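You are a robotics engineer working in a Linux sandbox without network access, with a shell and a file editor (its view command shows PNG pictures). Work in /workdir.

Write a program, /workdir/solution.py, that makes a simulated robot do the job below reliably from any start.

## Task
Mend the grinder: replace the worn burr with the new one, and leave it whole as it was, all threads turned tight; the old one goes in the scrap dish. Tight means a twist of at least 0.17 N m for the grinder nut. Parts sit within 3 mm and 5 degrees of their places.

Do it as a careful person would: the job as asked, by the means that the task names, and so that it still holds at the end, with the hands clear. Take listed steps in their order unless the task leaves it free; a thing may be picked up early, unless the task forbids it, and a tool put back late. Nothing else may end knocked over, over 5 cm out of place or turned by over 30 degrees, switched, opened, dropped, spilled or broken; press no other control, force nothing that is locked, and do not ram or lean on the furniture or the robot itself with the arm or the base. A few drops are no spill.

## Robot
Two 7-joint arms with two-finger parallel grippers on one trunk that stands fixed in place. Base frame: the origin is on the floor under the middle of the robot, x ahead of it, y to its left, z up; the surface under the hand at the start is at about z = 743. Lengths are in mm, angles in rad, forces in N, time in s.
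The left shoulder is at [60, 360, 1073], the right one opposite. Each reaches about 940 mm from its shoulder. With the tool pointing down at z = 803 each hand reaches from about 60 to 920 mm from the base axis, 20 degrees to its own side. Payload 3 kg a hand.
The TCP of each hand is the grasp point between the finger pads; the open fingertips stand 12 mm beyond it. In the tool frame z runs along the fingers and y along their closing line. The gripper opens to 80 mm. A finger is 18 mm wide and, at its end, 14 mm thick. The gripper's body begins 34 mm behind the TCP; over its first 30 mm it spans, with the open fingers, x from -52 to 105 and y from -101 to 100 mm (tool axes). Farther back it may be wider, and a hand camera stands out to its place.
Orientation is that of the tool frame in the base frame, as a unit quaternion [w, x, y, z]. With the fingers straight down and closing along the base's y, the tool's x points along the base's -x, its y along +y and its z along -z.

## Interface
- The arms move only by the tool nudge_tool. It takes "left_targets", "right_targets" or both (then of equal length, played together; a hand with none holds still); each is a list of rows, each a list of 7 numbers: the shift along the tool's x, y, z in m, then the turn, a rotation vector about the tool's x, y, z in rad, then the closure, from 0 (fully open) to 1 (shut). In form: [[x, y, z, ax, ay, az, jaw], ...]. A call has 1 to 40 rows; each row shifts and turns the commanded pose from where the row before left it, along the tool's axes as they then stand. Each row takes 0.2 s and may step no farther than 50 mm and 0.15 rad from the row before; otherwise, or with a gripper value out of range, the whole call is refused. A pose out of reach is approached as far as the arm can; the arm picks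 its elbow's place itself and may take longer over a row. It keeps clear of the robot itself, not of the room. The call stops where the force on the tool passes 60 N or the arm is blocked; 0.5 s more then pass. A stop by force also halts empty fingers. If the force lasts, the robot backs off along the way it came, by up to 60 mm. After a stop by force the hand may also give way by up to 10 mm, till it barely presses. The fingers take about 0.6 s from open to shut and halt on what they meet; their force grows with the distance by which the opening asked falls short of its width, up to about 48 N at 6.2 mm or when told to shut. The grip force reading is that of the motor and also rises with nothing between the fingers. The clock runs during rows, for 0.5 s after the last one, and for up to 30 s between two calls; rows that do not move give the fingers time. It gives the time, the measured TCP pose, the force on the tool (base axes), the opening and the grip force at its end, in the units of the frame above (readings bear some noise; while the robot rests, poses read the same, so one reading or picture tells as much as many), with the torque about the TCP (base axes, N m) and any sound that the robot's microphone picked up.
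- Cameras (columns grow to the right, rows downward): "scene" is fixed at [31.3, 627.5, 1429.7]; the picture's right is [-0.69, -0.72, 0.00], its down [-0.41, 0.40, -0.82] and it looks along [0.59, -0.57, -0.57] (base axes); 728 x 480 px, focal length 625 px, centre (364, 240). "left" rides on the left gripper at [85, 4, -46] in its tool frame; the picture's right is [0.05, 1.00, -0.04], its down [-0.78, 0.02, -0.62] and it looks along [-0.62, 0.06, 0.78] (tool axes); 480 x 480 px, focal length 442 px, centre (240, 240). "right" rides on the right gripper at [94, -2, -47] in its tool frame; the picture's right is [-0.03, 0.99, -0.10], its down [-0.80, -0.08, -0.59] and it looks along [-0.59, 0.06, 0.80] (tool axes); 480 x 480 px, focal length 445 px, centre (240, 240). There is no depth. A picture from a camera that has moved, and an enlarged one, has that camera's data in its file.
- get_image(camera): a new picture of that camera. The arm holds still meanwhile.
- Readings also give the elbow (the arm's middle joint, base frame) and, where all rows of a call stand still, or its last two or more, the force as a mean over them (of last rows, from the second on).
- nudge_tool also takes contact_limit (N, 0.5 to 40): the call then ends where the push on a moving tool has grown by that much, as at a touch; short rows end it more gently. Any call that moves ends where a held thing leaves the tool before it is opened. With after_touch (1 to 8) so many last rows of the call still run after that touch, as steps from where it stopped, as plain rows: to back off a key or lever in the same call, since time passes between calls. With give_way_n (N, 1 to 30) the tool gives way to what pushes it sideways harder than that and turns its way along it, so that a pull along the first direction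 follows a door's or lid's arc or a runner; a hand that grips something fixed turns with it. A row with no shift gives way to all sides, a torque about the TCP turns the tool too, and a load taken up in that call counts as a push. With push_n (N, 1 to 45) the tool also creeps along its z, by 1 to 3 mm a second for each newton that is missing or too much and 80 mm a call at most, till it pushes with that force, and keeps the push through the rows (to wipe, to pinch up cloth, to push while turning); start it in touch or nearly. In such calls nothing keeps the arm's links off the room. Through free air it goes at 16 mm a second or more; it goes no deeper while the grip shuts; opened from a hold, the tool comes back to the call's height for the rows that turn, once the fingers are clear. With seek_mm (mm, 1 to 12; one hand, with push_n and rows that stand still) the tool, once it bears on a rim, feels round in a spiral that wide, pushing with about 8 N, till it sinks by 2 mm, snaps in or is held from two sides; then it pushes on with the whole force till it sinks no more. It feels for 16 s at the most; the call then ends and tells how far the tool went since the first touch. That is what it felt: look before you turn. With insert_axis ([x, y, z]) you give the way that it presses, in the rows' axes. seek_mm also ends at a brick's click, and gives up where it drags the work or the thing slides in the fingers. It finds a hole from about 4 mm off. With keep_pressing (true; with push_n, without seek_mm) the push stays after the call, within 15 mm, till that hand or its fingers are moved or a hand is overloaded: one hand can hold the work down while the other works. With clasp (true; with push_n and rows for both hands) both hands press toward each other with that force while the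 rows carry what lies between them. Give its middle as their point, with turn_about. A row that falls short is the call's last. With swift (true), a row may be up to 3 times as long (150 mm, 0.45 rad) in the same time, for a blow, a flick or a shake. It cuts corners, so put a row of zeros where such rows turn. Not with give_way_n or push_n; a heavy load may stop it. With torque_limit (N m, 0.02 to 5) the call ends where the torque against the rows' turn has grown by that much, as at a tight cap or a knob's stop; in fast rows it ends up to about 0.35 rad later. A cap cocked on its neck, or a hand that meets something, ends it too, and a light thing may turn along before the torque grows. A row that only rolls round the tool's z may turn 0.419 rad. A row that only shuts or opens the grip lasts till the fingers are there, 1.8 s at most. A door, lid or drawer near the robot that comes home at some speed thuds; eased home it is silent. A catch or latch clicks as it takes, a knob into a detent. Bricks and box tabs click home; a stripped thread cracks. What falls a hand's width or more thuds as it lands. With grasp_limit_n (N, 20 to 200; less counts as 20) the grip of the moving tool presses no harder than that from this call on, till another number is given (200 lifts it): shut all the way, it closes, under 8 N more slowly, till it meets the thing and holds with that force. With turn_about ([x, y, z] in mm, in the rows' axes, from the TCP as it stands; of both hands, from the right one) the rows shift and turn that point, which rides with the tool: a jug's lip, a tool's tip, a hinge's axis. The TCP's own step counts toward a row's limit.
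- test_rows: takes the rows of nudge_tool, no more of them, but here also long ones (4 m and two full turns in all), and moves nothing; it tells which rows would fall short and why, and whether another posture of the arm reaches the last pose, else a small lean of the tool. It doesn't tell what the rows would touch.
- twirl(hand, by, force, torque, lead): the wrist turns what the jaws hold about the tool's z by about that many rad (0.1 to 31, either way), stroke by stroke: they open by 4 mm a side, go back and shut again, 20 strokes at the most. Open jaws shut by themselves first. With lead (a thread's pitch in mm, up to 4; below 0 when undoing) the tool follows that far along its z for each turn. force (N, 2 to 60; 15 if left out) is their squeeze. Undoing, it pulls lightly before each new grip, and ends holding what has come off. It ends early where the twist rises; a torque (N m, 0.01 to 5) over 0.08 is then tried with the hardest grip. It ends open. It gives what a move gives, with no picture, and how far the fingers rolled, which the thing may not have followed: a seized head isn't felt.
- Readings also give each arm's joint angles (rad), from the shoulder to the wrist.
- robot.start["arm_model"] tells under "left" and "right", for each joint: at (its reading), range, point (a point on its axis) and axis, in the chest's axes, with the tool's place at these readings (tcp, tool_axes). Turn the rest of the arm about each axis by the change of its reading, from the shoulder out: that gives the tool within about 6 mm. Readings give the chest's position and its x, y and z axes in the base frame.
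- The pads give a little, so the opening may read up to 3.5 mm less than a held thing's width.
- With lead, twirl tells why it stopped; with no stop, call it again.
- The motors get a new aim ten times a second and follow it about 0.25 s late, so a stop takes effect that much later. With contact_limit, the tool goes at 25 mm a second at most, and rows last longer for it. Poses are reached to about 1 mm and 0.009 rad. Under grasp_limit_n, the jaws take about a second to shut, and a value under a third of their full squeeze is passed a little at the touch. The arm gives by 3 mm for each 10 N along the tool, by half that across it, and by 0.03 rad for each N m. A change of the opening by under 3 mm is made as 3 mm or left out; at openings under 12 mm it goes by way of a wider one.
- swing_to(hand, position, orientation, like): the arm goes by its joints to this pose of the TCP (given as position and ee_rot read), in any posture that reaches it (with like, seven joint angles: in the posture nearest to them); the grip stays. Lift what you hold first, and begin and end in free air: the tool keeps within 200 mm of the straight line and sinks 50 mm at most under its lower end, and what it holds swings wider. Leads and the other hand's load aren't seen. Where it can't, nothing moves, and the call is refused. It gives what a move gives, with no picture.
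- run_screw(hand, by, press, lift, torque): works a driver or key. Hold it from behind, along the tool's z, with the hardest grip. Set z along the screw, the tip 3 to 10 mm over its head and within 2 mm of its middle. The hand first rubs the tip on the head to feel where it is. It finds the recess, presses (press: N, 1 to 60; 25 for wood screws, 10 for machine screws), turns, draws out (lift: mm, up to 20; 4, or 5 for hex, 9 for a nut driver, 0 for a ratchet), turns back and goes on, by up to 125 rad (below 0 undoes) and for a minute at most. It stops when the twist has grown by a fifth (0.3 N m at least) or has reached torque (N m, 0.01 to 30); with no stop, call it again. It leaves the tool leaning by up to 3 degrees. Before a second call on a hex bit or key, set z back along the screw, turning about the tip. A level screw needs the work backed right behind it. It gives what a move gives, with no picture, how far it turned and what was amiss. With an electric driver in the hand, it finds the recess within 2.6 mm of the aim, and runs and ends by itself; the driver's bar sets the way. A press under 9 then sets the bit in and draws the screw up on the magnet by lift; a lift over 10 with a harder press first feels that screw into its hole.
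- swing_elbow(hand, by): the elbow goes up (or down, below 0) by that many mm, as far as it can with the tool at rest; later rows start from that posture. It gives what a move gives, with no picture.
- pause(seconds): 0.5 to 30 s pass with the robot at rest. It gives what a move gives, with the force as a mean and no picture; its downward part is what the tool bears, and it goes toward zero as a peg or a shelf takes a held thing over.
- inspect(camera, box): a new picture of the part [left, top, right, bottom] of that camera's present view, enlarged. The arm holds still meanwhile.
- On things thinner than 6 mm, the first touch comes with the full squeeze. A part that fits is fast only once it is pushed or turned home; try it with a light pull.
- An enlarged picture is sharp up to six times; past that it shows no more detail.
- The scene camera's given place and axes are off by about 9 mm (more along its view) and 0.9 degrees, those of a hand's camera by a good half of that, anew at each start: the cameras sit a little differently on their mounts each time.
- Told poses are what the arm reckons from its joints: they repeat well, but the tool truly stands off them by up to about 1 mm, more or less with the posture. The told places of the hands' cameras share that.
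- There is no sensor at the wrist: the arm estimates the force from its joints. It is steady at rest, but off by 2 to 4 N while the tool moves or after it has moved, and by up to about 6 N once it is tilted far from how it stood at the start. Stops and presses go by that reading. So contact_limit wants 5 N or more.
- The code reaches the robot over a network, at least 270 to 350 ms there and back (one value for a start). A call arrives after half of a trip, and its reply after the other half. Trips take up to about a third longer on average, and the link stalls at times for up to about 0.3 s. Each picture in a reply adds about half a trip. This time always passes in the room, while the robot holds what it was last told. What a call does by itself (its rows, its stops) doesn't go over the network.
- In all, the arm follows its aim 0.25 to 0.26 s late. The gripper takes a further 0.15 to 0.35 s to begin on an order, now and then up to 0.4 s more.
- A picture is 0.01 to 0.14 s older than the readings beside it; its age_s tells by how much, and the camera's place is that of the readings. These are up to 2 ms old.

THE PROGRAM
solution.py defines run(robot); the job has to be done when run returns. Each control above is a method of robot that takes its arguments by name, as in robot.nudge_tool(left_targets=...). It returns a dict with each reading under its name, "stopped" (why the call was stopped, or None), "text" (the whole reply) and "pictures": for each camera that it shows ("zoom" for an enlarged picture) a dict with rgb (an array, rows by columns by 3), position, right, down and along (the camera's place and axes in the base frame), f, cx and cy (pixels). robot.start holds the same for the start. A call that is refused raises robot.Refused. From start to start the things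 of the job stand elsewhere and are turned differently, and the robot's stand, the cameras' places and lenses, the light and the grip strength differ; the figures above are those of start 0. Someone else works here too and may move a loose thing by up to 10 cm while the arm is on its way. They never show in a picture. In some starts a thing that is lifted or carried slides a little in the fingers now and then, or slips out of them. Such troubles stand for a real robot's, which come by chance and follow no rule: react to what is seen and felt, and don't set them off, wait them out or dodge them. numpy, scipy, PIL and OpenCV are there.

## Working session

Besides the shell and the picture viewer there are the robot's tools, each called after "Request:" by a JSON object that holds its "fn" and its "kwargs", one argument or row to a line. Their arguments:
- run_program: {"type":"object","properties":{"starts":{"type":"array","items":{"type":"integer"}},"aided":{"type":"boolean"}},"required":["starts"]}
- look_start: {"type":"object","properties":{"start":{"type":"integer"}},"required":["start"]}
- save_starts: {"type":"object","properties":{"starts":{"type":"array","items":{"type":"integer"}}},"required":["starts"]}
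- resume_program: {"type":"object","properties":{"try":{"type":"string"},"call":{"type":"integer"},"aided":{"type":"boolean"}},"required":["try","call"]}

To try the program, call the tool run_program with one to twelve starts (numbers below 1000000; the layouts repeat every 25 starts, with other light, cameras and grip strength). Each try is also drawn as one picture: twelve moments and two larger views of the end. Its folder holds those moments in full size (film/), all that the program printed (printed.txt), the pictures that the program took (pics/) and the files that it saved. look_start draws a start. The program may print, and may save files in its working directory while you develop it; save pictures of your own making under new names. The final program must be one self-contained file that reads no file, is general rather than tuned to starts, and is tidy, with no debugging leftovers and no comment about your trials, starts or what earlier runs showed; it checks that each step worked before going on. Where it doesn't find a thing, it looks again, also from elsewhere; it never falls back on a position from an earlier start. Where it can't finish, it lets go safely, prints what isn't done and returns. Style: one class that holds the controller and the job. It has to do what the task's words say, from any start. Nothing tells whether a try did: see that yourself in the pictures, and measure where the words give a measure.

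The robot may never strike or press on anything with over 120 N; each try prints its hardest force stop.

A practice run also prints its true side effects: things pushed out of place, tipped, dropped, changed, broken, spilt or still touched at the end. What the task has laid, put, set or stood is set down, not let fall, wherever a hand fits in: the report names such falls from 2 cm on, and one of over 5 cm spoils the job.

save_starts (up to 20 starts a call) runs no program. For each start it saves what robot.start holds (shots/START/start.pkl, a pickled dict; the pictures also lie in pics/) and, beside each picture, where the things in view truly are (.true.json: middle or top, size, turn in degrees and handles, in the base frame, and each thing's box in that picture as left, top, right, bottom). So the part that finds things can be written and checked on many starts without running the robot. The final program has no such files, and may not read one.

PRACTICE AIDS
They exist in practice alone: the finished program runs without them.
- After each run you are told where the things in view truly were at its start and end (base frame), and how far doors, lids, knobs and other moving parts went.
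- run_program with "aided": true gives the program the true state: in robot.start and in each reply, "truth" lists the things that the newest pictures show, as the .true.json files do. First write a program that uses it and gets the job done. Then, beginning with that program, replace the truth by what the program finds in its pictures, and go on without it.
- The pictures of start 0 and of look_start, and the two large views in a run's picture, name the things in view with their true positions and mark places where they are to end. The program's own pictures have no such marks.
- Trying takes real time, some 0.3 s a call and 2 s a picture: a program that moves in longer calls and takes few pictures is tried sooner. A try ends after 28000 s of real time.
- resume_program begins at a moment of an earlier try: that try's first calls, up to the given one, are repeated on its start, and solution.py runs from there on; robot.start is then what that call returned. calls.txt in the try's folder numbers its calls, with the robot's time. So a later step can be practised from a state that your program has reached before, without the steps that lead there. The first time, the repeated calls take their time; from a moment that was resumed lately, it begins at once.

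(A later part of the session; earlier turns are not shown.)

```bash
cd /workdir && wc -l src/* && ls dev data
```

```text
  180 src/00_head.py
   27 src/10_init.py
   87 src/20_motion.py
  171 src/30_vision.py
  143 src/40_room.py
  297 src/50_finding.py
  227 src/60_handling.py
  126 src/70_nut.py
  146 src/80_job.py
    3 src/99_run.py
 1407 total
data:
a0.pkl
a13.pkl
a17.pkl
a6.pkl
flip
r023
r025
r026
r029
r030
r031
reach.pkl
reach.txt
src_v1
src_v2

dev:
base.py
build.sh
cal.py
drift.py
fake.py
felt.py
k1.py
keep.sh
lg.py
lint.py
m1.py
maps.py
mont.py
nutz.py
off.py
p1.py
p2.py
prof.py
reach.py
show.py
slides.py
sub.py
t1.py
t2.py
t3.py
tail.py
tints.py
tw.py
x_drop.py
x_flip.py
x_seek.py
x_stick.py
x_survey.py
x_twist.py
```

```bash
cd /workdir && cat src/00_head* src/10_init* src/20_motion*
```

```text
"""Mend the grinder: take it apart, swap the worn burr for the new one, and put it together again.

The right hand looks and handles the parts; the left one steadies the grinder while the nut is turned.
Lengths are in mm. A pose of a hand is [x, y, z, heading, dip]: its closing line is always level,
the heading is the compass direction of its camera side, and the dip is how steeply its fingers point down.
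"""
from contextlib import suppress
from copy import copy
from operator import itemgetter
from types import SimpleNamespace

import cv2
import numpy as np
from scipy import ndimage
from scipy.spatial.transform import Rotation

DEG = np.pi / 180
UP = np.array([0., 0., 1.])
RATING = itemgetter(0)
SIDE = {'left': -1, 'right': 1}
ROW_TIME = 0.2
FULL_OPENING = 80
ROUGH_TABLE_HEIGHT = 741
LEFT_REST = np.array([420, 420, 1130, -np.pi, np.pi / 2])

# All parts are round. Their sections at nominal size: radius, height, and whether the corner shows as a line.
SECTIONS = {
    'foot': [(0, 0, 0), (33, 0, 1), (33, 18.8, 1), (30.8, 21, 1), (12, 21, 0), (6, 40, 0), (3.1, 42, 0),
             (3.1, 159.7, 1), (2, 160.8, 1), (0, 160.8, 0)],
    'burr': [(13.2, 0, 1), (19.5, 0, 1), (19.5, 17.2, 1), (18, 18.9, 0), (13.5, 18.9, 1)],
    'barrel': [(21, 0, 1), (28.5, 0, 1), (29.7, 1.2, 0), (29.6, 29, 0), (28.3, 37, 0), (26.3, 43, 0),
               (24.9, 49, 0), (24.1, 54, 0), (24.1, 58, 0), (26, 65, 0), (28.6, 73, 0), (29.5, 81, 0),
               (30, 93.1, 1), (27.9, 95.3, 1), (17, 95.3, 1), (15.3, 93.7, 1), (15.3, 20, 0), (21, 20, 0)],
    'head': [(3.9, 0, 1), (14, 0, 1), (14, 7, 0), (26.2, 7, 1), (27.7, 12, 0), (28.4, 17, 0), (28.8, 22, 0),
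             (28.9, 28, 0), (27.9, 31.5, 0), (26.6, 34.5, 0), (24.5, 37.3, 0), (21.6, 39.6, 0), (17, 41.2, 0),
             (12, 42, 0), (3.9, 42.3, 1)],
    'nut': [(0, 10, 0), (3.5, 10, 0), (3.5, 0, 1), (11.8, 0, 1), (11.8, 12.5, 1), (8.8, 15.3, 1), (0, 15.3, 0)],
}
# Height of each part's underside in the whole grinder, and of the grasp point over that underside.
SEAT = {'foot': 0, 'burr': 21, 'barrel': 21, 'head': 109, 'nut': 151.8}
GRASP = {'burr': 13, 'barrel': 55, 'head': 24, 'nut': 15}
# How much room a carried part is given beneath it, in case it slides down in the fingers.
HEADROOM = {'burr': 28, 'barrel': 52, 'head': 30, 'nut': 28}
# How loosely each part sits in the grinder along the three axes, compared with the others.
PLAY = {'foot': (0, 0, 0), 'burr': (1, 1, 1), 'barrel': (1, 1, 1), 'head': (1, 1, 1), 'nut': (1, 1, 4)}
# The dips at which the hand fits beside or over the shaft, and those for work on the table.
SHAFT_DIPS = {'burr': [22 * DEG], 'barrel': [10 * DEG, 22 * DEG, 34 * DEG], 'head': [90 * DEG], 'nut': [90 * DEG]}
BURR_DIPS = np.array([26, 32, 38, 44, 50]) * DEG
ALL_DIPS = np.array([6, 12, 17, 22, 27, 32, 38, 46, 60, 75, 90, 100, 110, 120]) * DEG
# Bounds on how much redder than the table a part is, as the logarithm of red over green.
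REDNESS = {'barrel': (0.1, 0.55), 'head': (0.1, 0.55), 'worn burr': (0.04, 0.55), 'new burr': (-0.17, 0.15),
           'nut': (-0.17, 0.18)}
# The share of its outline that has to lie on edges for a part to count as seen.
SEEN = 0.48
# One stroke of the wrist on the nut, how far the thread leads it in one, and how deep it sits before the thread.
STROKE, LEAD, NUT_CHAMFER = 1.4, 0.24, 3
# Twists on the nut in N m: the one that counts as tight, and the one of the last stroke.
TIGHT, LAST_TWIST = 0.3, 0.45
BACK_OFF = 75
SURVEY = [(700, -330), (430, -330), (430, 40), (700, 40)]
WORKPLACE = np.array([620, -30])
WIDER_SURVEY = [(560, 180), (560, -150), (560, -620)]
DISH_FLOOR, DISH_RIM = 4, 12

# The map of the room, seen from above: x runs down its rows and y along its columns.
CELL = 2
MAP_CORNER = np.array([100, -1000])
MAP = np.stack(np.mgrid[:550, :800], -1) * CELL + MAP_CORNER


def rotation(vector):
    return Rotation.from_rotvec(vector).as_matrix()


def unit(vectors):
    return vectors / np.maximum(np.linalg.norm(vectors, axis=-1, keepdims=True), 1e-9)


def compass(angle):
    return np.stack([np.cos(angle), np.sin(angle), np.zeros_like(angle)], -1)


def frame_around(axis):
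    """Three square axes, as columns, of which the last is the given one."""
    side = unit(np.cross(np.eye(3)[np.argmin(np.abs(axis))], axis))
    return np.stack([side, np.cross(axis, side), axis], 1)


def tool_axes(heading, dip):
    c, s = np.cos(heading), np.sin(heading)
    return np.array([[c * np.sin(dip), s, c * np.cos(dip)],
                     [s * np.sin(dip), -c, s * np.cos(dip)],
                     [np.cos(dip), 0., -np.sin(dip)]])


def pose(point, heading, dip=90 * DEG):
    return np.array([*point, heading, dip], float)


def shifted(hand_pose, shift):
    return hand_pose + np.r_[shift, 0, 0]


def backed(hand_pose, distance=BACK_OFF):
    return shifted(hand_pose, -distance * tool_axes(*hand_pose[3:])[:, 2])


def box(low, high, spacing):
    """Points all over the faces of a box."""
    points = np.stack(np.meshgrid(*[np.linspace(a, b, int((b - a) / spacing) + 2) for a, b in zip(low, high)]), -1)
    return points[((points == low) | (points == high)).any(-1)]


FINGER = np.r_[box((-9, 0, -10), (9, 14, 12), 4), box((-10, 6, -34), (10, 24, -14), 6)]
PALM = np.r_[box((-16, -101, -65), (16, 101, -35), 7), box((-28, -101, -125), (28, 101, -70), 10),
             box((-52, -17, -90), (-28, 17, -50), 7), box((25, -6, -112), (95, 6, -85), 10),
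             box((-13, -13, -13), (13, 13, 13), 7) @ rotation([0, 34 * DEG, 0]) + (103, 0, -69),
             box((-48, -70, -170), (70, 70, -125), 12), box((-50, -50, -290), (50, 50, -175), 12),
             box((0, -120, -260), (130, 120, -160), 14)]


def hand_points(hand_pose, opening):
    finger = FINGER + (0, opening / 2, 0)
    return hand_pose[:3] + np.r_[finger, finger * (1, -1, 1), PALM] @ tool_axes(*hand_pose[3:]).T


def cells(points):
    index = np.clip((points[..., :2] - MAP_CORNER) / CELL + 0.5, 0, np.array(MAP.shape[:2]) - 1).astype(int)
    return index[..., 0], index[..., 1]


def square(radius, step):
    return np.mgrid[-radius:radius + 1:step, -radius:radius + 1:step, :1].reshape(3, -1).T.astype(float)


def inset(mask):
    """How far each cell of the map lies inside a mask."""
    return CELL * np.minimum(cv2.distanceTransform(mask.astype(np.uint8), cv2.DIST_L2, 5), sum(mask.shape))


def main_patch(mask, middle):
    """The patch of a mask that fills most of the map around a point."""
    patches, count = ndimage.label(mask)
    nearness = np.exp(-((MAP - middle[:2]) ** 2).sum(2) / 180 ** 2)
    return patches == 1 + np.bincount(patches.ravel(), nearness.ravel())[1:].argmax() if count else mask


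def bounding_line(within, around):
    """From how far along some direction the cells within and around a patch lie: the length and the place of
    the longest straight border across that direction which has nearly all of the patch before it."""
    lengths, places = np.histogram(around, np.percentile(within, 94) + np.arange(0, 240, 6))
    return lengths.max(), places[lengths.argmax()] + 3


def lathe(section):
    """What is needed to draw a round part: rings at its corners, slices of its walls, and its depth field."""
    section = np.array(section, float)
    corners = section[:, :2]
    walls = np.roll(corners, -1, 0) - corners
    normals = unit(walls[:, ::-1] * [1, -1])
    rings, slices = [], []
    for i, (radius, height, sharp) in enumerate(section):
        for angle in np.linspace(0, 2 * np.pi, int(np.ceil(2.5 * radius)), endpoint=False):
            rings.append([radius, height, angle, sharp, *normals[i - 1], *normals[i]])
        count = int(np.ceil(np.linalg.norm(walls[i]) / 2))
        slices += [[*(corners[i] + walls[i] * (k + 0.5) / count), *normals[i]] for k in range(count)]
    rings, slices = np.array(rings), np.array(slices)
    skin = np.concatenate([compass(np.linspace(0, 2 * np.pi, int(3.5 * radius) + 2)) * radius + UP * height
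                           for radius, height in slices[:, :2]])
    solid = np.zeros((int(4 * corners[:, 1].max()) + 80, 400), np.uint8)
    for side in (1, -1):
        cv2.fillPoly(solid, [np.round((corners * [side, 1] + [50, 10]) * 64).astype(np.int32)], 1, shift=4)
    field = (cv2.distanceTransform(1 - solid, cv2.DIST_L2, 5) - cv2.distanceTransform(solid, cv2.DIST_L2, 5)) / 4
    return SimpleNamespace(rings=rings, slices=slices, skin=skin, field=field[:, 200:],
                           radius=corners[:, 0].max(), height=corners[:, 1].max())


SHAPES = {kind: lathe(section) for kind, section in SECTIONS.items()}


class GrinderMender:
    """The controller and the job. LookupError means that a step missed and is worth another try;
    RuntimeError means that the job cannot go on."""

    def __init__(self, robot):
        self.robot = robot
        self.state = robot.start
        self.opening = {hand: min(FULL_OPENING, self.state[hand + '_opening']) for hand in ('left', 'right')}
        self.aim = {hand: self.measured(hand) for hand in self.opening}
        picture = robot.start['pictures']['right']
        at, axes = self.measured('right')
        self.mount = (axes.T @ (picture['position'] - at),
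                      axes.T @ np.array([picture['right'], picture['down'], picture['along']]).T)
        self.eye_at, self.eye_axes = self.mount
        self.scale = self.sharpness = 1.
        self.table = ROUGH_TABLE_HEIGHT
        self.table_tint = np.zeros(2)
        self.top = np.ones(MAP.shape[:2], bool)
        self.ground = np.zeros(MAP.shape[:2], np.float32)
        self.things, self.dishes = {}, {}
        self.lost, self.dropped = {}, set()
        self.held = None
        self.steadying = None
        self.tight = False
        self.misses = self.refusals = 0
        self.dice = np.random.default_rng(0)

    # ---------------------------------------------------------------- moving the hands

    def measured(self, hand):
        w, x, y, z = self.state[hand + '_ee_rot']
        return np.array(self.state[hand + '_position'], float), Rotation.from_quat([x, y, z, w]).as_matrix()

    def from_shoulder(self, hand, point):
        """The compass direction and level distance of a point from a hand's shoulder."""
        offset = np.asarray(point)[..., :2] - self.robot.start['arm_model'][hand]['point'][0][:2]
        return np.arctan2(offset[..., 1], offset[..., 0]), np.linalg.norm(offset, axis=-1)

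    def here(self, hand='right'):
        """The pose that a hand was last sent to; the heading counts how far the wrist is wound."""
        at, axes = self.aim[hand]
        joints = self.state[hand + '_joint angles']
        wound = self.from_shoulder(hand, at)[0] + SIDE[hand] * (np.pi - joints[6] - 0.8 * joints[4])
        heading = np.arctan2(axes[0, 1], -axes[1, 1])
        heading += 2 * np.pi * np.round((wound - heading) / (2 * np.pi))
        return pose(at, heading, np.arctan2(-axes[2, 2], axes[2, 0]))

    def jaw(self, hand):
        return float(1 - self.opening[hand] / FULL_OPENING)

    def rows(self, hand, path, step, turn):
        """Rows that lead a hand through the poses of a path, rounded as the robot takes them."""
        (at, axes), last, rows = self.aim[hand], self.here(hand), []
        for goal in path:
            change = goal - last
            count = int(np.ceil(max(np.linalg.norm(change[:3]) / step, np.hypot(*change[3:]) / turn, 1)))
            for between in np.linspace(last, goal, count + 1)[1:]:
                shift = np.round(axes.T @ (between[:3] - at), 1)
                spin = Rotation.from_matrix(axes.T @ tool_axes(*between[3:])).as_rotvec()
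                spin = np.round(spin / max(1, np.linalg.norm(spin) / (1.1 * turn)), 4)
                rows.append([*(shift / 1000).tolist(), *spin.tolist(), self.jaw(hand)])
                at, axes = at + axes @ shift, axes @ rotation(spin)
            last = goal
        return rows

    def nudge(self, hand, rows, **options):
        """Play rows and keep track of where they aim. Tells whether the hand was stopped."""
        self.state = self.robot.nudge_tool(**{hand + '_targets': rows}, **options)
        self.opening[hand] = FULL_OPENING * (1 - rows[-1][6])
        at, axes = self.aim[hand]
        for row in rows:
            at, axes = at + 1000 * axes @ row[:3], axes @ rotation(row[3:6])
        stopped = self.state['stopped']
        short = not stopped and 'out of reach' in self.state['text']
        self.aim[hand] = (at, axes)
        if stopped or short:
            self.aim = {each: self.measured(each) for each in self.aim}
        if self.held and hand == 'right':
            self.check_hold()
        if short and np.linalg.norm(self.aim[hand][0] - at) + 100 * np.abs(self.aim[hand][1] - axes).max() > 4:
            raise LookupError(f'the {hand} arm fell short')
        return bool(stopped)

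    def go(self, *path, hand='right', speed=200):
        """Move through free air."""
        rows = self.rows(hand, path, speed * ROW_TIME, 0.13)
        for first in range(0, len(rows), 40):
            if self.nudge(hand, rows[first:first + 40]):
                raise LookupError(f"the {hand} arm was stopped: {self.state['stopped']}")
        (at, axes), (true_at, true_axes) = self.aim[hand], self.measured(hand)
        share = 0.4 if np.linalg.norm(true_at - at) < 1.5 else 1
        self.aim[hand] = (at + share * (true_at - at),
                          axes @ rotation(share * Rotation.from_matrix(axes.T @ true_axes).as_rotvec()))

    def creep(self, *path, hand='right', limit=9, speed=19):
        """Move slowly till something is felt. Gives the distance that is left."""
        rows = self.rows(hand, path, speed * ROW_TIME, 0.05)
        for first in range(0, len(rows), 40):
            if self.nudge(hand, rows[first:first + 40], contact_limit=limit):
                break
        return np.linalg.norm(self.measured(hand)[0] - path[-1][:3])

    def grip(self, opening, hand='right', **options):
        self.opening[hand] = min(opening, FULL_OPENING)
        self.nudge(hand, [[0.] * 6 + [self.jaw(hand)]], **options)
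        return self.state[hand + '_opening']

    def in_reach(self, path, hand='right'):
        try:
            reply = self.robot.test_rows(**{hand + '_targets': self.rows(hand, path, 1000, 0.45)})
        except self.robot.Refused:
            return False
        return 'fall short' not in reply['text']
```

```bash
cd /workdir && cat src/30_vision* src/40_room*
```

```text
    # ---------------------------------------------------------------- seeing

    def look(self):
        return self.digest(self.robot.get_image(camera='right')['pictures']['right'])

    def digest(self, picture):
        """A view: the hand's pose, and the colours and edges that its camera shows."""
        axes = np.array([picture['right'], picture['down'], picture['along']]).T @ np.linalg.inv(self.mount[1])
        rgb = cv2.GaussianBlur(picture['rgb'].astype(np.float32), (0, 0), 0.9)
        slopes = np.array([cv2.Sobel(rgb, -1, dx, 1 - dx) / 8 for dx in (1, 0)])
        grain = np.percentile(np.sqrt((slopes ** 2).sum((0, 3))), 30)
        slopes /= np.maximum(cv2.GaussianBlur(rgb.mean(2), (0, 0), 8) + 15, 100 * grain)[..., None]
        logs = np.log(cv2.GaussianBlur(rgb, (0, 0), 1) + 4)
        return SimpleNamespace(at=picture['position'] - axes @ self.mount[0], axes=axes, error=np.zeros(3),
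                               focal=picture['f'], centre=np.array([picture['cx'], picture['cy']]) - 0.5,
                               size=np.array(rgb.shape[1::-1]), slopes=slopes, gaps=self.edge_gaps(*slopes),
                               tint=logs[..., :2] - logs[..., 1:], opening=self.state['right_opening'])

    @staticmethod
    def edge_gaps(slope_x, slope_y):
        """For each of eight directions, how far each pixel is from an edge that faces that way."""
        xx, xy, yy = (slope_x ** 2).sum(2), (slope_x * slope_y).sum(2), (slope_y ** 2).sum(2)
        angle = np.arctan2(2 * xy, xx - yy) / 2
        strength = 1000 * np.sqrt(xx + yy)
        edges = cv2.Canny((strength * np.cos(angle)).astype(np.int16), (strength * np.sin(angle)).astype(np.int16),
                          22, 40, L2gradient=True) > 0
        return np.array([cv2.distanceTransform(
            (~edges | (np.abs(np.cos(angle - k * np.pi / 8)) < np.cos(21 * DEG))).astype(np.uint8), cv2.DIST_L2, 3)
            for k in range(8)])

    def camera(self, view):
        return view.at - view.error + view.axes @ self.eye_at, view.axes @ self.eye_axes

    def project(self, view, points):
        """The pixels of points, whether they are in the picture, and their depths."""
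        eye, axes = self.camera(view)
        rays = (points - eye) @ axes
        depth = np.maximum(rays[..., 2], 1e-3)
        pixels = rays[..., :2] * (view.focal / depth)[..., None] + view.centre
        return pixels, ((pixels > 2) & (pixels < view.size - 3)).all(-1), depth

    def part(self, kind, base, axis=UP):
        return SimpleNamespace(kind=kind, shape=SHAPES[kind], base=np.array(base, float), axis=np.array(axis, float))

    def middle(self, part):
        return part.base + part.axis * self.scale * part.shape.height / 2

    def distance_to(self, part, points):
        """How far points are outside a part; reliable up to 10 mm."""
        offsets = (points - part.base) / self.scale
        along = offsets @ part.axis
        out = np.sqrt(np.maximum((offsets ** 2).sum(-1) - along ** 2, 0))
        field = part.shape.field
        return field[np.clip(4 * along + 40.5, 0, field.shape[0] - 1).astype(int),
                     np.clip(4 * out + 0.5, 0, field.shape[1] - 1).astype(int)]

    def contour(self, part, eye):
        """Points on a part's sharp corners and silhouette as seen from the eye, and directions across them."""
        frame = frame_around(part.axis)
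        eye = frame.T @ (eye - part.base) / self.scale
        rings = part.shape.rings
        outward = compass(rings[:, 2])
        points = outward * rings[:, :1] + UP * rings[:, 1:2]
        sight = np.c_[outward @ eye - rings[:, 0], eye[2] - rings[:, 1]]
        before, after = (sight * rings[:, 4:6]).sum(1) > 0, (sight * rings[:, 6:8]).sum(1) > 0
        shown = np.where(rings[:, 3] > 0, before | after, before != after)
        points, across = [points[shown]], [np.cross(points - eye, np.cross(UP, outward))[shown]]
        radius, height, flat, steep = part.shape.slices[part.shape.slices[:, 2] > 0.05].T
        cosine = (radius * flat - steep * (eye[2] - height)) / (flat * np.hypot(*eye[:2]) + 1e-9)
        grazed = np.abs(cosine) < 1
        for side in (1, -1):
            outward = compass(np.arctan2(eye[1], eye[0]) + side * np.arccos(cosine[grazed]))
            points.append(outward * radius[grazed, None] + UP * height[grazed, None])
            across.append(outward * flat[grazed, None] + UP * steep[grazed, None])
        return part.base + self.scale * np.concatenate(points) @ frame.T, np.concatenate(across) @ frame.T

    def outline(self, view, parts, screens=()):
        """The contour points that no part or screen hides, their normals in the picture, and whose they are."""
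        eye, axes = self.camera(view)
        contours = [self.contour(part, eye) for part in parts]
        points, across = (np.concatenate(column) for column in zip(*contours))
        owner = np.repeat(np.arange(len(parts)), [len(contour[0]) for contour in contours])
        rays = points[:, None] + unit(eye - points)[:, None] * np.r_[1, 2:20:2, 20:190:4][:, None]
        free = np.all([self.distance_to(part, rays).min(1) > -0.45 for part in (*parts, *screens)], 0)
        return points[free], unit((across[free] @ axes)[:, :2]), owner[free]

    @staticmethod
    def nearest_edges(view, pixels, normals, reach):
        """How far along its normal each pixel is from a fitting edge, and whether there is one within reach."""
        steps = np.arange(-reach - 1, reach + 1.01, 0.5)
        probes = (pixels[:, None] + steps[:, None] * normals[:, None]).astype(np.float32)
        slope_x, slope_y = (cv2.remap(slope, probes, None, cv2.INTER_LINEAR) for slope in view.slopes)
        x, y = normals.T[..., None, None]
        sheer = np.linalg.norm(slope_x * x + slope_y * y, axis=2)
        askew = np.linalg.norm(slope_y * x - slope_x * y, axis=2)[:, 2:-2]
        inner = sheer[:, 2:-2]
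        peaks = (inner >= sheer[:, 1:-3]) & (inner > sheer[:, 3:-1]) & (inner > 0.025) & (askew < 0.45 * inner)
        merit = peaks * np.sqrt(np.minimum(inner, 0.2)) * np.exp(-0.5 * (steps[2:-2] / (0.6 * reach)) ** 2)
        rows, best = np.arange(len(pixels)), merit.argmax(1) + 2
        before, top, after = sheer[rows, best - 2], sheer[rows, best], sheer[rows, best + 2]
        fraction = np.clip(0.5 * (before - after) / np.minimum(before - 2 * top + after, -1e-6), -0.5, 0.5)
        return steps[best] + fraction, peaks.any(1)

    def agreement(self, view, parts, screens=()):
        """The share of the parts' outline that lies on edges in the picture, allowing for a blurred camera."""
        points, normals, _ = self.outline(view, parts, screens)
        pixels, inside, depth = self.project(view, points)
        if inside.sum() < 20:
            return 0.
        reach = max(1, round(1.2 * view.focal / np.median(depth)) / 2)
        misses, found = self.nearest_edges(view, pixels[inside], normals[inside], reach)
        return (1 - 0.3 * np.abs(misses[found]) / reach).sum() / max(inside.sum(), 0.5 * len(inside)) / self.sharpness

    def sweep(self, view, parts, shifts):
        """Try the parts at many shifts: the best match with the picture, and its shift."""
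        points, normals, _ = self.outline(view, parts)
        chosen = np.linspace(0, len(points) - 1, 90).astype(int)
        facing = np.round(np.arctan2(normals[chosen, 1], normals[chosen, 0]) * 8 / np.pi).astype(int) % 8
        pixels, inside, depth = self.project(view, points[chosen] + shifts[:, None])
        x, y = np.moveaxis(np.clip(pixels + 0.5, 0, view.size - 1).astype(int), -1, 0)
        slack = 1.5 + 3 * view.focal / depth
        along, athwart = (np.maximum(0, 1 - view.gaps[way, y, x] / slack) for way in (facing, (facing + 4) % 8))
        matches = ((along - 0.4 * athwart) * inside).mean(1)
        return matches.max(), shifts[matches.argmax()]

    def fit(self, views, parts, reaches, shift=(10, 10, 0), play=(0, 0, 0), tilt=0, calibrate=False, screens=()):
        """Move the parts till their outlines lie on the edges in the views. shift (all together), play and
        tilt (each by itself) say how far they may be off. Calibrating also frees their size and the camera."""
        spread = np.concatenate([shift, np.array([0.04, 6, 6, 6, 0.015, 0.015, 0.015]) * calibrate,
                                 *[np.r_[np.multiply(play, PLAY[part.kind]), [tilt] * 3] for part in parts]]) + 1e-7
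        total = np.zeros(len(spread))
        for reach in reaches:
            units = np.r_[spread, np.full(3 * len(views), 0.15 * reach)]
            system, pull = np.eye(len(units)), -np.concatenate([total] + [view.error for view in views]) / units
            for number, view in enumerate(views):
                rates, misses = self.misfit(view, parts, reach, screens)
                rates = np.c_[rates, np.kron(np.eye(len(views))[number], rates[:, :3])] * units
                weights = 1 / (reach ** 2 + 16 * misses ** 2)
                system += rates.T * weights @ rates
                pull += rates.T @ (weights * misses)
            change, errors = np.split(np.linalg.solve(system, pull) * units, [len(spread)])
            total += change
            self.adjust(parts, change)
            for view, error in zip(views, errors.reshape(-1, 3)):
                view.error = view.error + error

    def misfit(self, view, parts, reach, screens):
        """How fast outline points move with each unknown of a fit, and how many pixels they are off their edges."""
        points, normals, owner = self.outline(view, parts, screens)
        pixels, used, depth = self.project(view, points)
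        misses = np.zeros(len(points))
        if used.any():
            misses[used], used[used.copy()] = self.nearest_edges(view, pixels[used], normals[used], reach)
        eye, axes = self.camera(view)
        rates = np.c_[view.focal * normals, -(normals * (pixels - view.centre)).sum(1)] @ axes.T / depth[:, None]
        columns = [rates, (rates * (points - parts[0].base)).sum(1, keepdims=True),
                   -rates @ view.axes, -np.cross(points - eye, rates) @ view.axes]
        for number, part in enumerate(parts):
            columns.append(np.c_[rates, np.cross(points - self.middle(part), rates)] * (owner == number)[:, None])
        return np.hstack(columns)[used], misses[used]

    def adjust(self, parts, change):
        origin = parts[0].base
        self.scale *= 1 + change[3]
        self.eye_at, self.eye_axes = self.eye_at + change[4:7], rotation(change[7:10]) @ self.eye_axes
        for part, own in zip(parts, change[10:10 + 6 * len(parts)].reshape(-1, 6)):
            part.base = part.base + change[:3] + change[3] * (part.base - origin) + own[:3]
            middle = self.middle(part)
            part.axis = rotation(own[3:]) @ part.axis
            part.base = part.base + middle - self.middle(part)

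    # ---------------------------------------------------------------- the map of the room

    def unfold(self, view, image, height=0):
        """An image laid on the map at a height over the table, and the cells that it shows past the fingers."""
        pixels, shown, _ = self.project(view, np.dstack([MAP, np.full(MAP.shape[:2], self.table + height)]))
        gap = view.opening / 2 - 13
        tips = self.project(view, view.at + np.array([[20, -gap, 18], [20, gap, 18]]) @ view.axes.T)[0]
        shown &= (pixels[..., 1] < tips[:, 1].min()) | ((pixels[..., 0] > tips[0, 0]) & (pixels[..., 0] < tips[1, 0]))
        return cv2.remap(image, pixels.astype(np.float32), None, cv2.INTER_LINEAR), shown

    def bare_table(self, views, middle):
        """The stretch without edges around a point, and the edges that border it."""
        seen, rough = np.zeros((2, *MAP.shape[:2]), bool)
        for view in views:
            gaps, shown = self.unfold(view, view.gaps.min(0))
            seen |= shown
            rough |= shown & (gaps < 3)
        patches = ndimage.label(rough)[0]
        rough &= np.bincount(patches.ravel())[patches] * CELL ** 2 > 400
        bare = inset(~main_patch(inset(seen & ~rough) > 12, middle)) < 15
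        return bare, rough & (inset(~bare) < 4)

    def map_table(self, views, middle):
        """The table is the rectangle round the bare stretch; the leaflets lean on the wall at its far side."""
        bare, border = self.bare_table(views, middle)
        ahead, leftward = (compass((np.arange(-55, 55.1, 0.5) + turn) * DEG)[:, :2] for turn in (0, 90))
        within, around = MAP[bare][::20], MAP[border]
        far, near, left = (np.array([bounding_line(within @ way, around @ way) for way in ways]).T
                           for ways in (ahead, -ahead, leftward))
        best = np.argmax(far[0] + 2 * near[0] + left[0])
        beyond, past_leaflet = (MAP @ ahead[way] - far[1, way] for way in (best, far[0].argmax()))
        sideways = MAP @ leftward[best]
        self.top = ((beyond < 5) & (beyond > np.percentile(beyond[bare], 0.5) - 6)
                    & (sideways < sideways[bare].max() + 4) & (sideways > sideways[bare].min() - 100))
        self.ground = np.clip(1.5 * np.maximum(beyond, past_leaflet * ~bare), 0, 290).astype(np.float32)
        self.table_tint = np.median(np.concatenate(
            [tint[shown & bare] for tint, shown in (self.unfold(view, view.tint) for view in views)]), 0)

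    def spot_dishes(self, views):
        """Note the dishes in the views: the scrap dish is red, the other one green. Names those that show whole."""
        whole = []
        seen, red, green = np.zeros((3, *MAP.shape[:2]), bool)
        for view in views:
            tint, shown = self.unfold(view, view.tint - self.table_tint.astype(np.float32), DISH_RIM)
            seen |= shown
            red |= shown & (tint[..., 0] > 0.3) & (tint[..., 1] < 0.45 * tint[..., 0])
            green |= shown & (tint[..., 0] < -0.08) & (tint[..., 1] - tint[..., 0] > 0.25)
        for name, colour in (('scrap dish', red), ('spares dish', green)):
            depth = inset(ndimage.binary_fill_holes(inset(~(colour & (inset(~self.top) < 12))) < 3))
            if depth.max() < 18:
                continue
            patches = ndimage.label(depth > 9)[0]
            patch = inset(patches != patches.flat[depth.argmax()]) < 7
            middle, sides, angle = cv2.minAreaRect(MAP[patch].astype(np.float32))
            if inset(seen)[patch].min() > 4 and 80 < min(sides) and max(sides) < 125:
                whole.append(name)
            if name in whole or name not in self.dishes:
                self.dishes[name] = SimpleNamespace(middle=np.array([*middle, self.table]),
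                                                    half=np.array(sides) / 2, angle=angle * DEG)
        return whole

    def skin(self, part):
        return part.base + self.scale * part.shape.skin @ frame_around(part.axis).T

    @staticmethod
    def depth_in(dish, points):
        """How far inside a dish's outline points lie."""
        sides = compass(dish.angle + np.array([0, 90 * DEG]))[:, :2]
        return (dish.half - np.abs((points[..., :2] - dish.middle[:2]) @ sides.T)).min(-1)

    def floor_under(self, point):
        return self.table + DISH_FLOOR * any(self.depth_in(dish, point) > 0 for dish in self.dishes.values())

    def heights(self, margin, without=(), hand='right'):
        """How high things stand over the table on each cell of the map, widened by a margin."""
        heights = self.ground.copy()
        for dish in self.dishes.values():
            depth = self.depth_in(dish, MAP)
            heights[depth > 0] = DISH_RIM
            heights[depth > 6] = DISH_FLOOR
        clouds = [self.skin(part) for name, part in self.things.items() if name not in without]
        if self.steadying is not None and hand == 'right':
            clouds.append(hand_points(self.steadying, FULL_OPENING))
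        for points in clouds:
            np.maximum.at(heights, cells(points), points[:, 2] - self.table)
        return cv2.dilate(heights, cv2.getStructuringElement(cv2.MORPH_ELLIPSE, (2 * (margin // CELL) + 1,) * 2))

    def clearance(self, points, heights):
        return (points[:, 2] - self.table - heights[cells(points)]).min()

    def route(self, stops, hand):
        """Poses, a row apart, that lead through the stops and over whatever stands in the way."""
        load = self.held if hand == 'right' else None
        heights = self.heights(16, hand=hand)
        path = [self.here(hand)]
        for stop in stops:
            change = stop - path[-1]
            count = np.ceil(max(np.linalg.norm(change[:3]) / 10, np.hypot(*change[3:]) / 0.05, 1))
            path += list(np.linspace(path[-1], stop, int(count) + 1)[1:])
        path = np.array(path)
        needed = path[:, 2].copy()
        for i, between in enumerate(path):
            points = hand_points(between, load.width if load else FULL_OPENING) - UP * 28
            if load:
                points = np.r_[points, self.skin(self.carried(between))[::5] - UP * HEADROOM[load.kind]]
            needed[i] += max(0, -self.clearance(points, heights))
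        places = np.arange(len(path))
        lifted = path.copy()
        lifted[:, 2] = (needed - 16 * np.abs(places - places[:, None])).max(1)
        path = np.r_[path[:1], lifted, path[-1:]]
        change = np.diff(path, axis=0)
        among_things = path[1:, 2] < self.table + 130
        times = np.r_[0, np.cumsum(np.max([np.linalg.norm(change[:, :3], axis=1) / (130 if load else 190),
                                           np.hypot(change[:, 3], change[:, 4]) / 0.62,
                                           -change[:, 2] * among_things / 70], 0) + 1e-6)]
        moments = np.linspace(0, times[-1], int(times[-1] / ROW_TIME) + 2)[1:]
        return np.stack([np.interp(moments, times, column) for column in path.T], 1)

    def travel(self, goal, hand='right', then=()):
        """Go to a pose in free air, provided that the poses to be taken from there are in reach too."""
        start = self.here(hand)
        bearing, distance = self.from_shoulder(hand, goal)
        easy = np.r_[(goal[:3] - compass(bearing) * (distance - 500))[:2], max(start[2], goal[2])]
        for stops in ([goal], [pose(easy, *start[3:]), pose(easy, *goal[3:]), goal]):
            path = self.route(stops, hand)
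            if self.in_reach([*path[::len(path) // 24 + 2], goal, *then], hand):
                self.go(*path, hand=hand)
                return True
        return False

    def headings(self, point, dip, step=15):
        """The headings in which the right arm can hold its hand at a point without winding itself up."""
        low, high = (np.interp(dip, [46 * DEG, 90 * DEG], ends) for ends in ([30, 90], [325, 350]))
        return self.from_shoulder('right', point)[0] + np.arange(low, high + 1, step) * DEG

    def strain(self, hand_pose, hand='right'):
        """How awkward a pose is for the arm: wound up, stretched or cramped."""
        bearing, _ = self.from_shoulder(hand, hand_pose)
        wound = SIDE[hand] * (hand_pose[3] - bearing) / DEG - np.interp(hand_pose[4] / DEG, [35, 90], [60, 180])
        wrist = backed(hand_pose, 207)
        stretch = np.hypot(self.from_shoulder(hand, wrist)[1], wrist[2] - self.state['chest position'][2])
        return abs(wound) / 60 + max(0, (stretch - 710) / 45) ** 2 + max(0, (400 - stretch) / 45) ** 2
```

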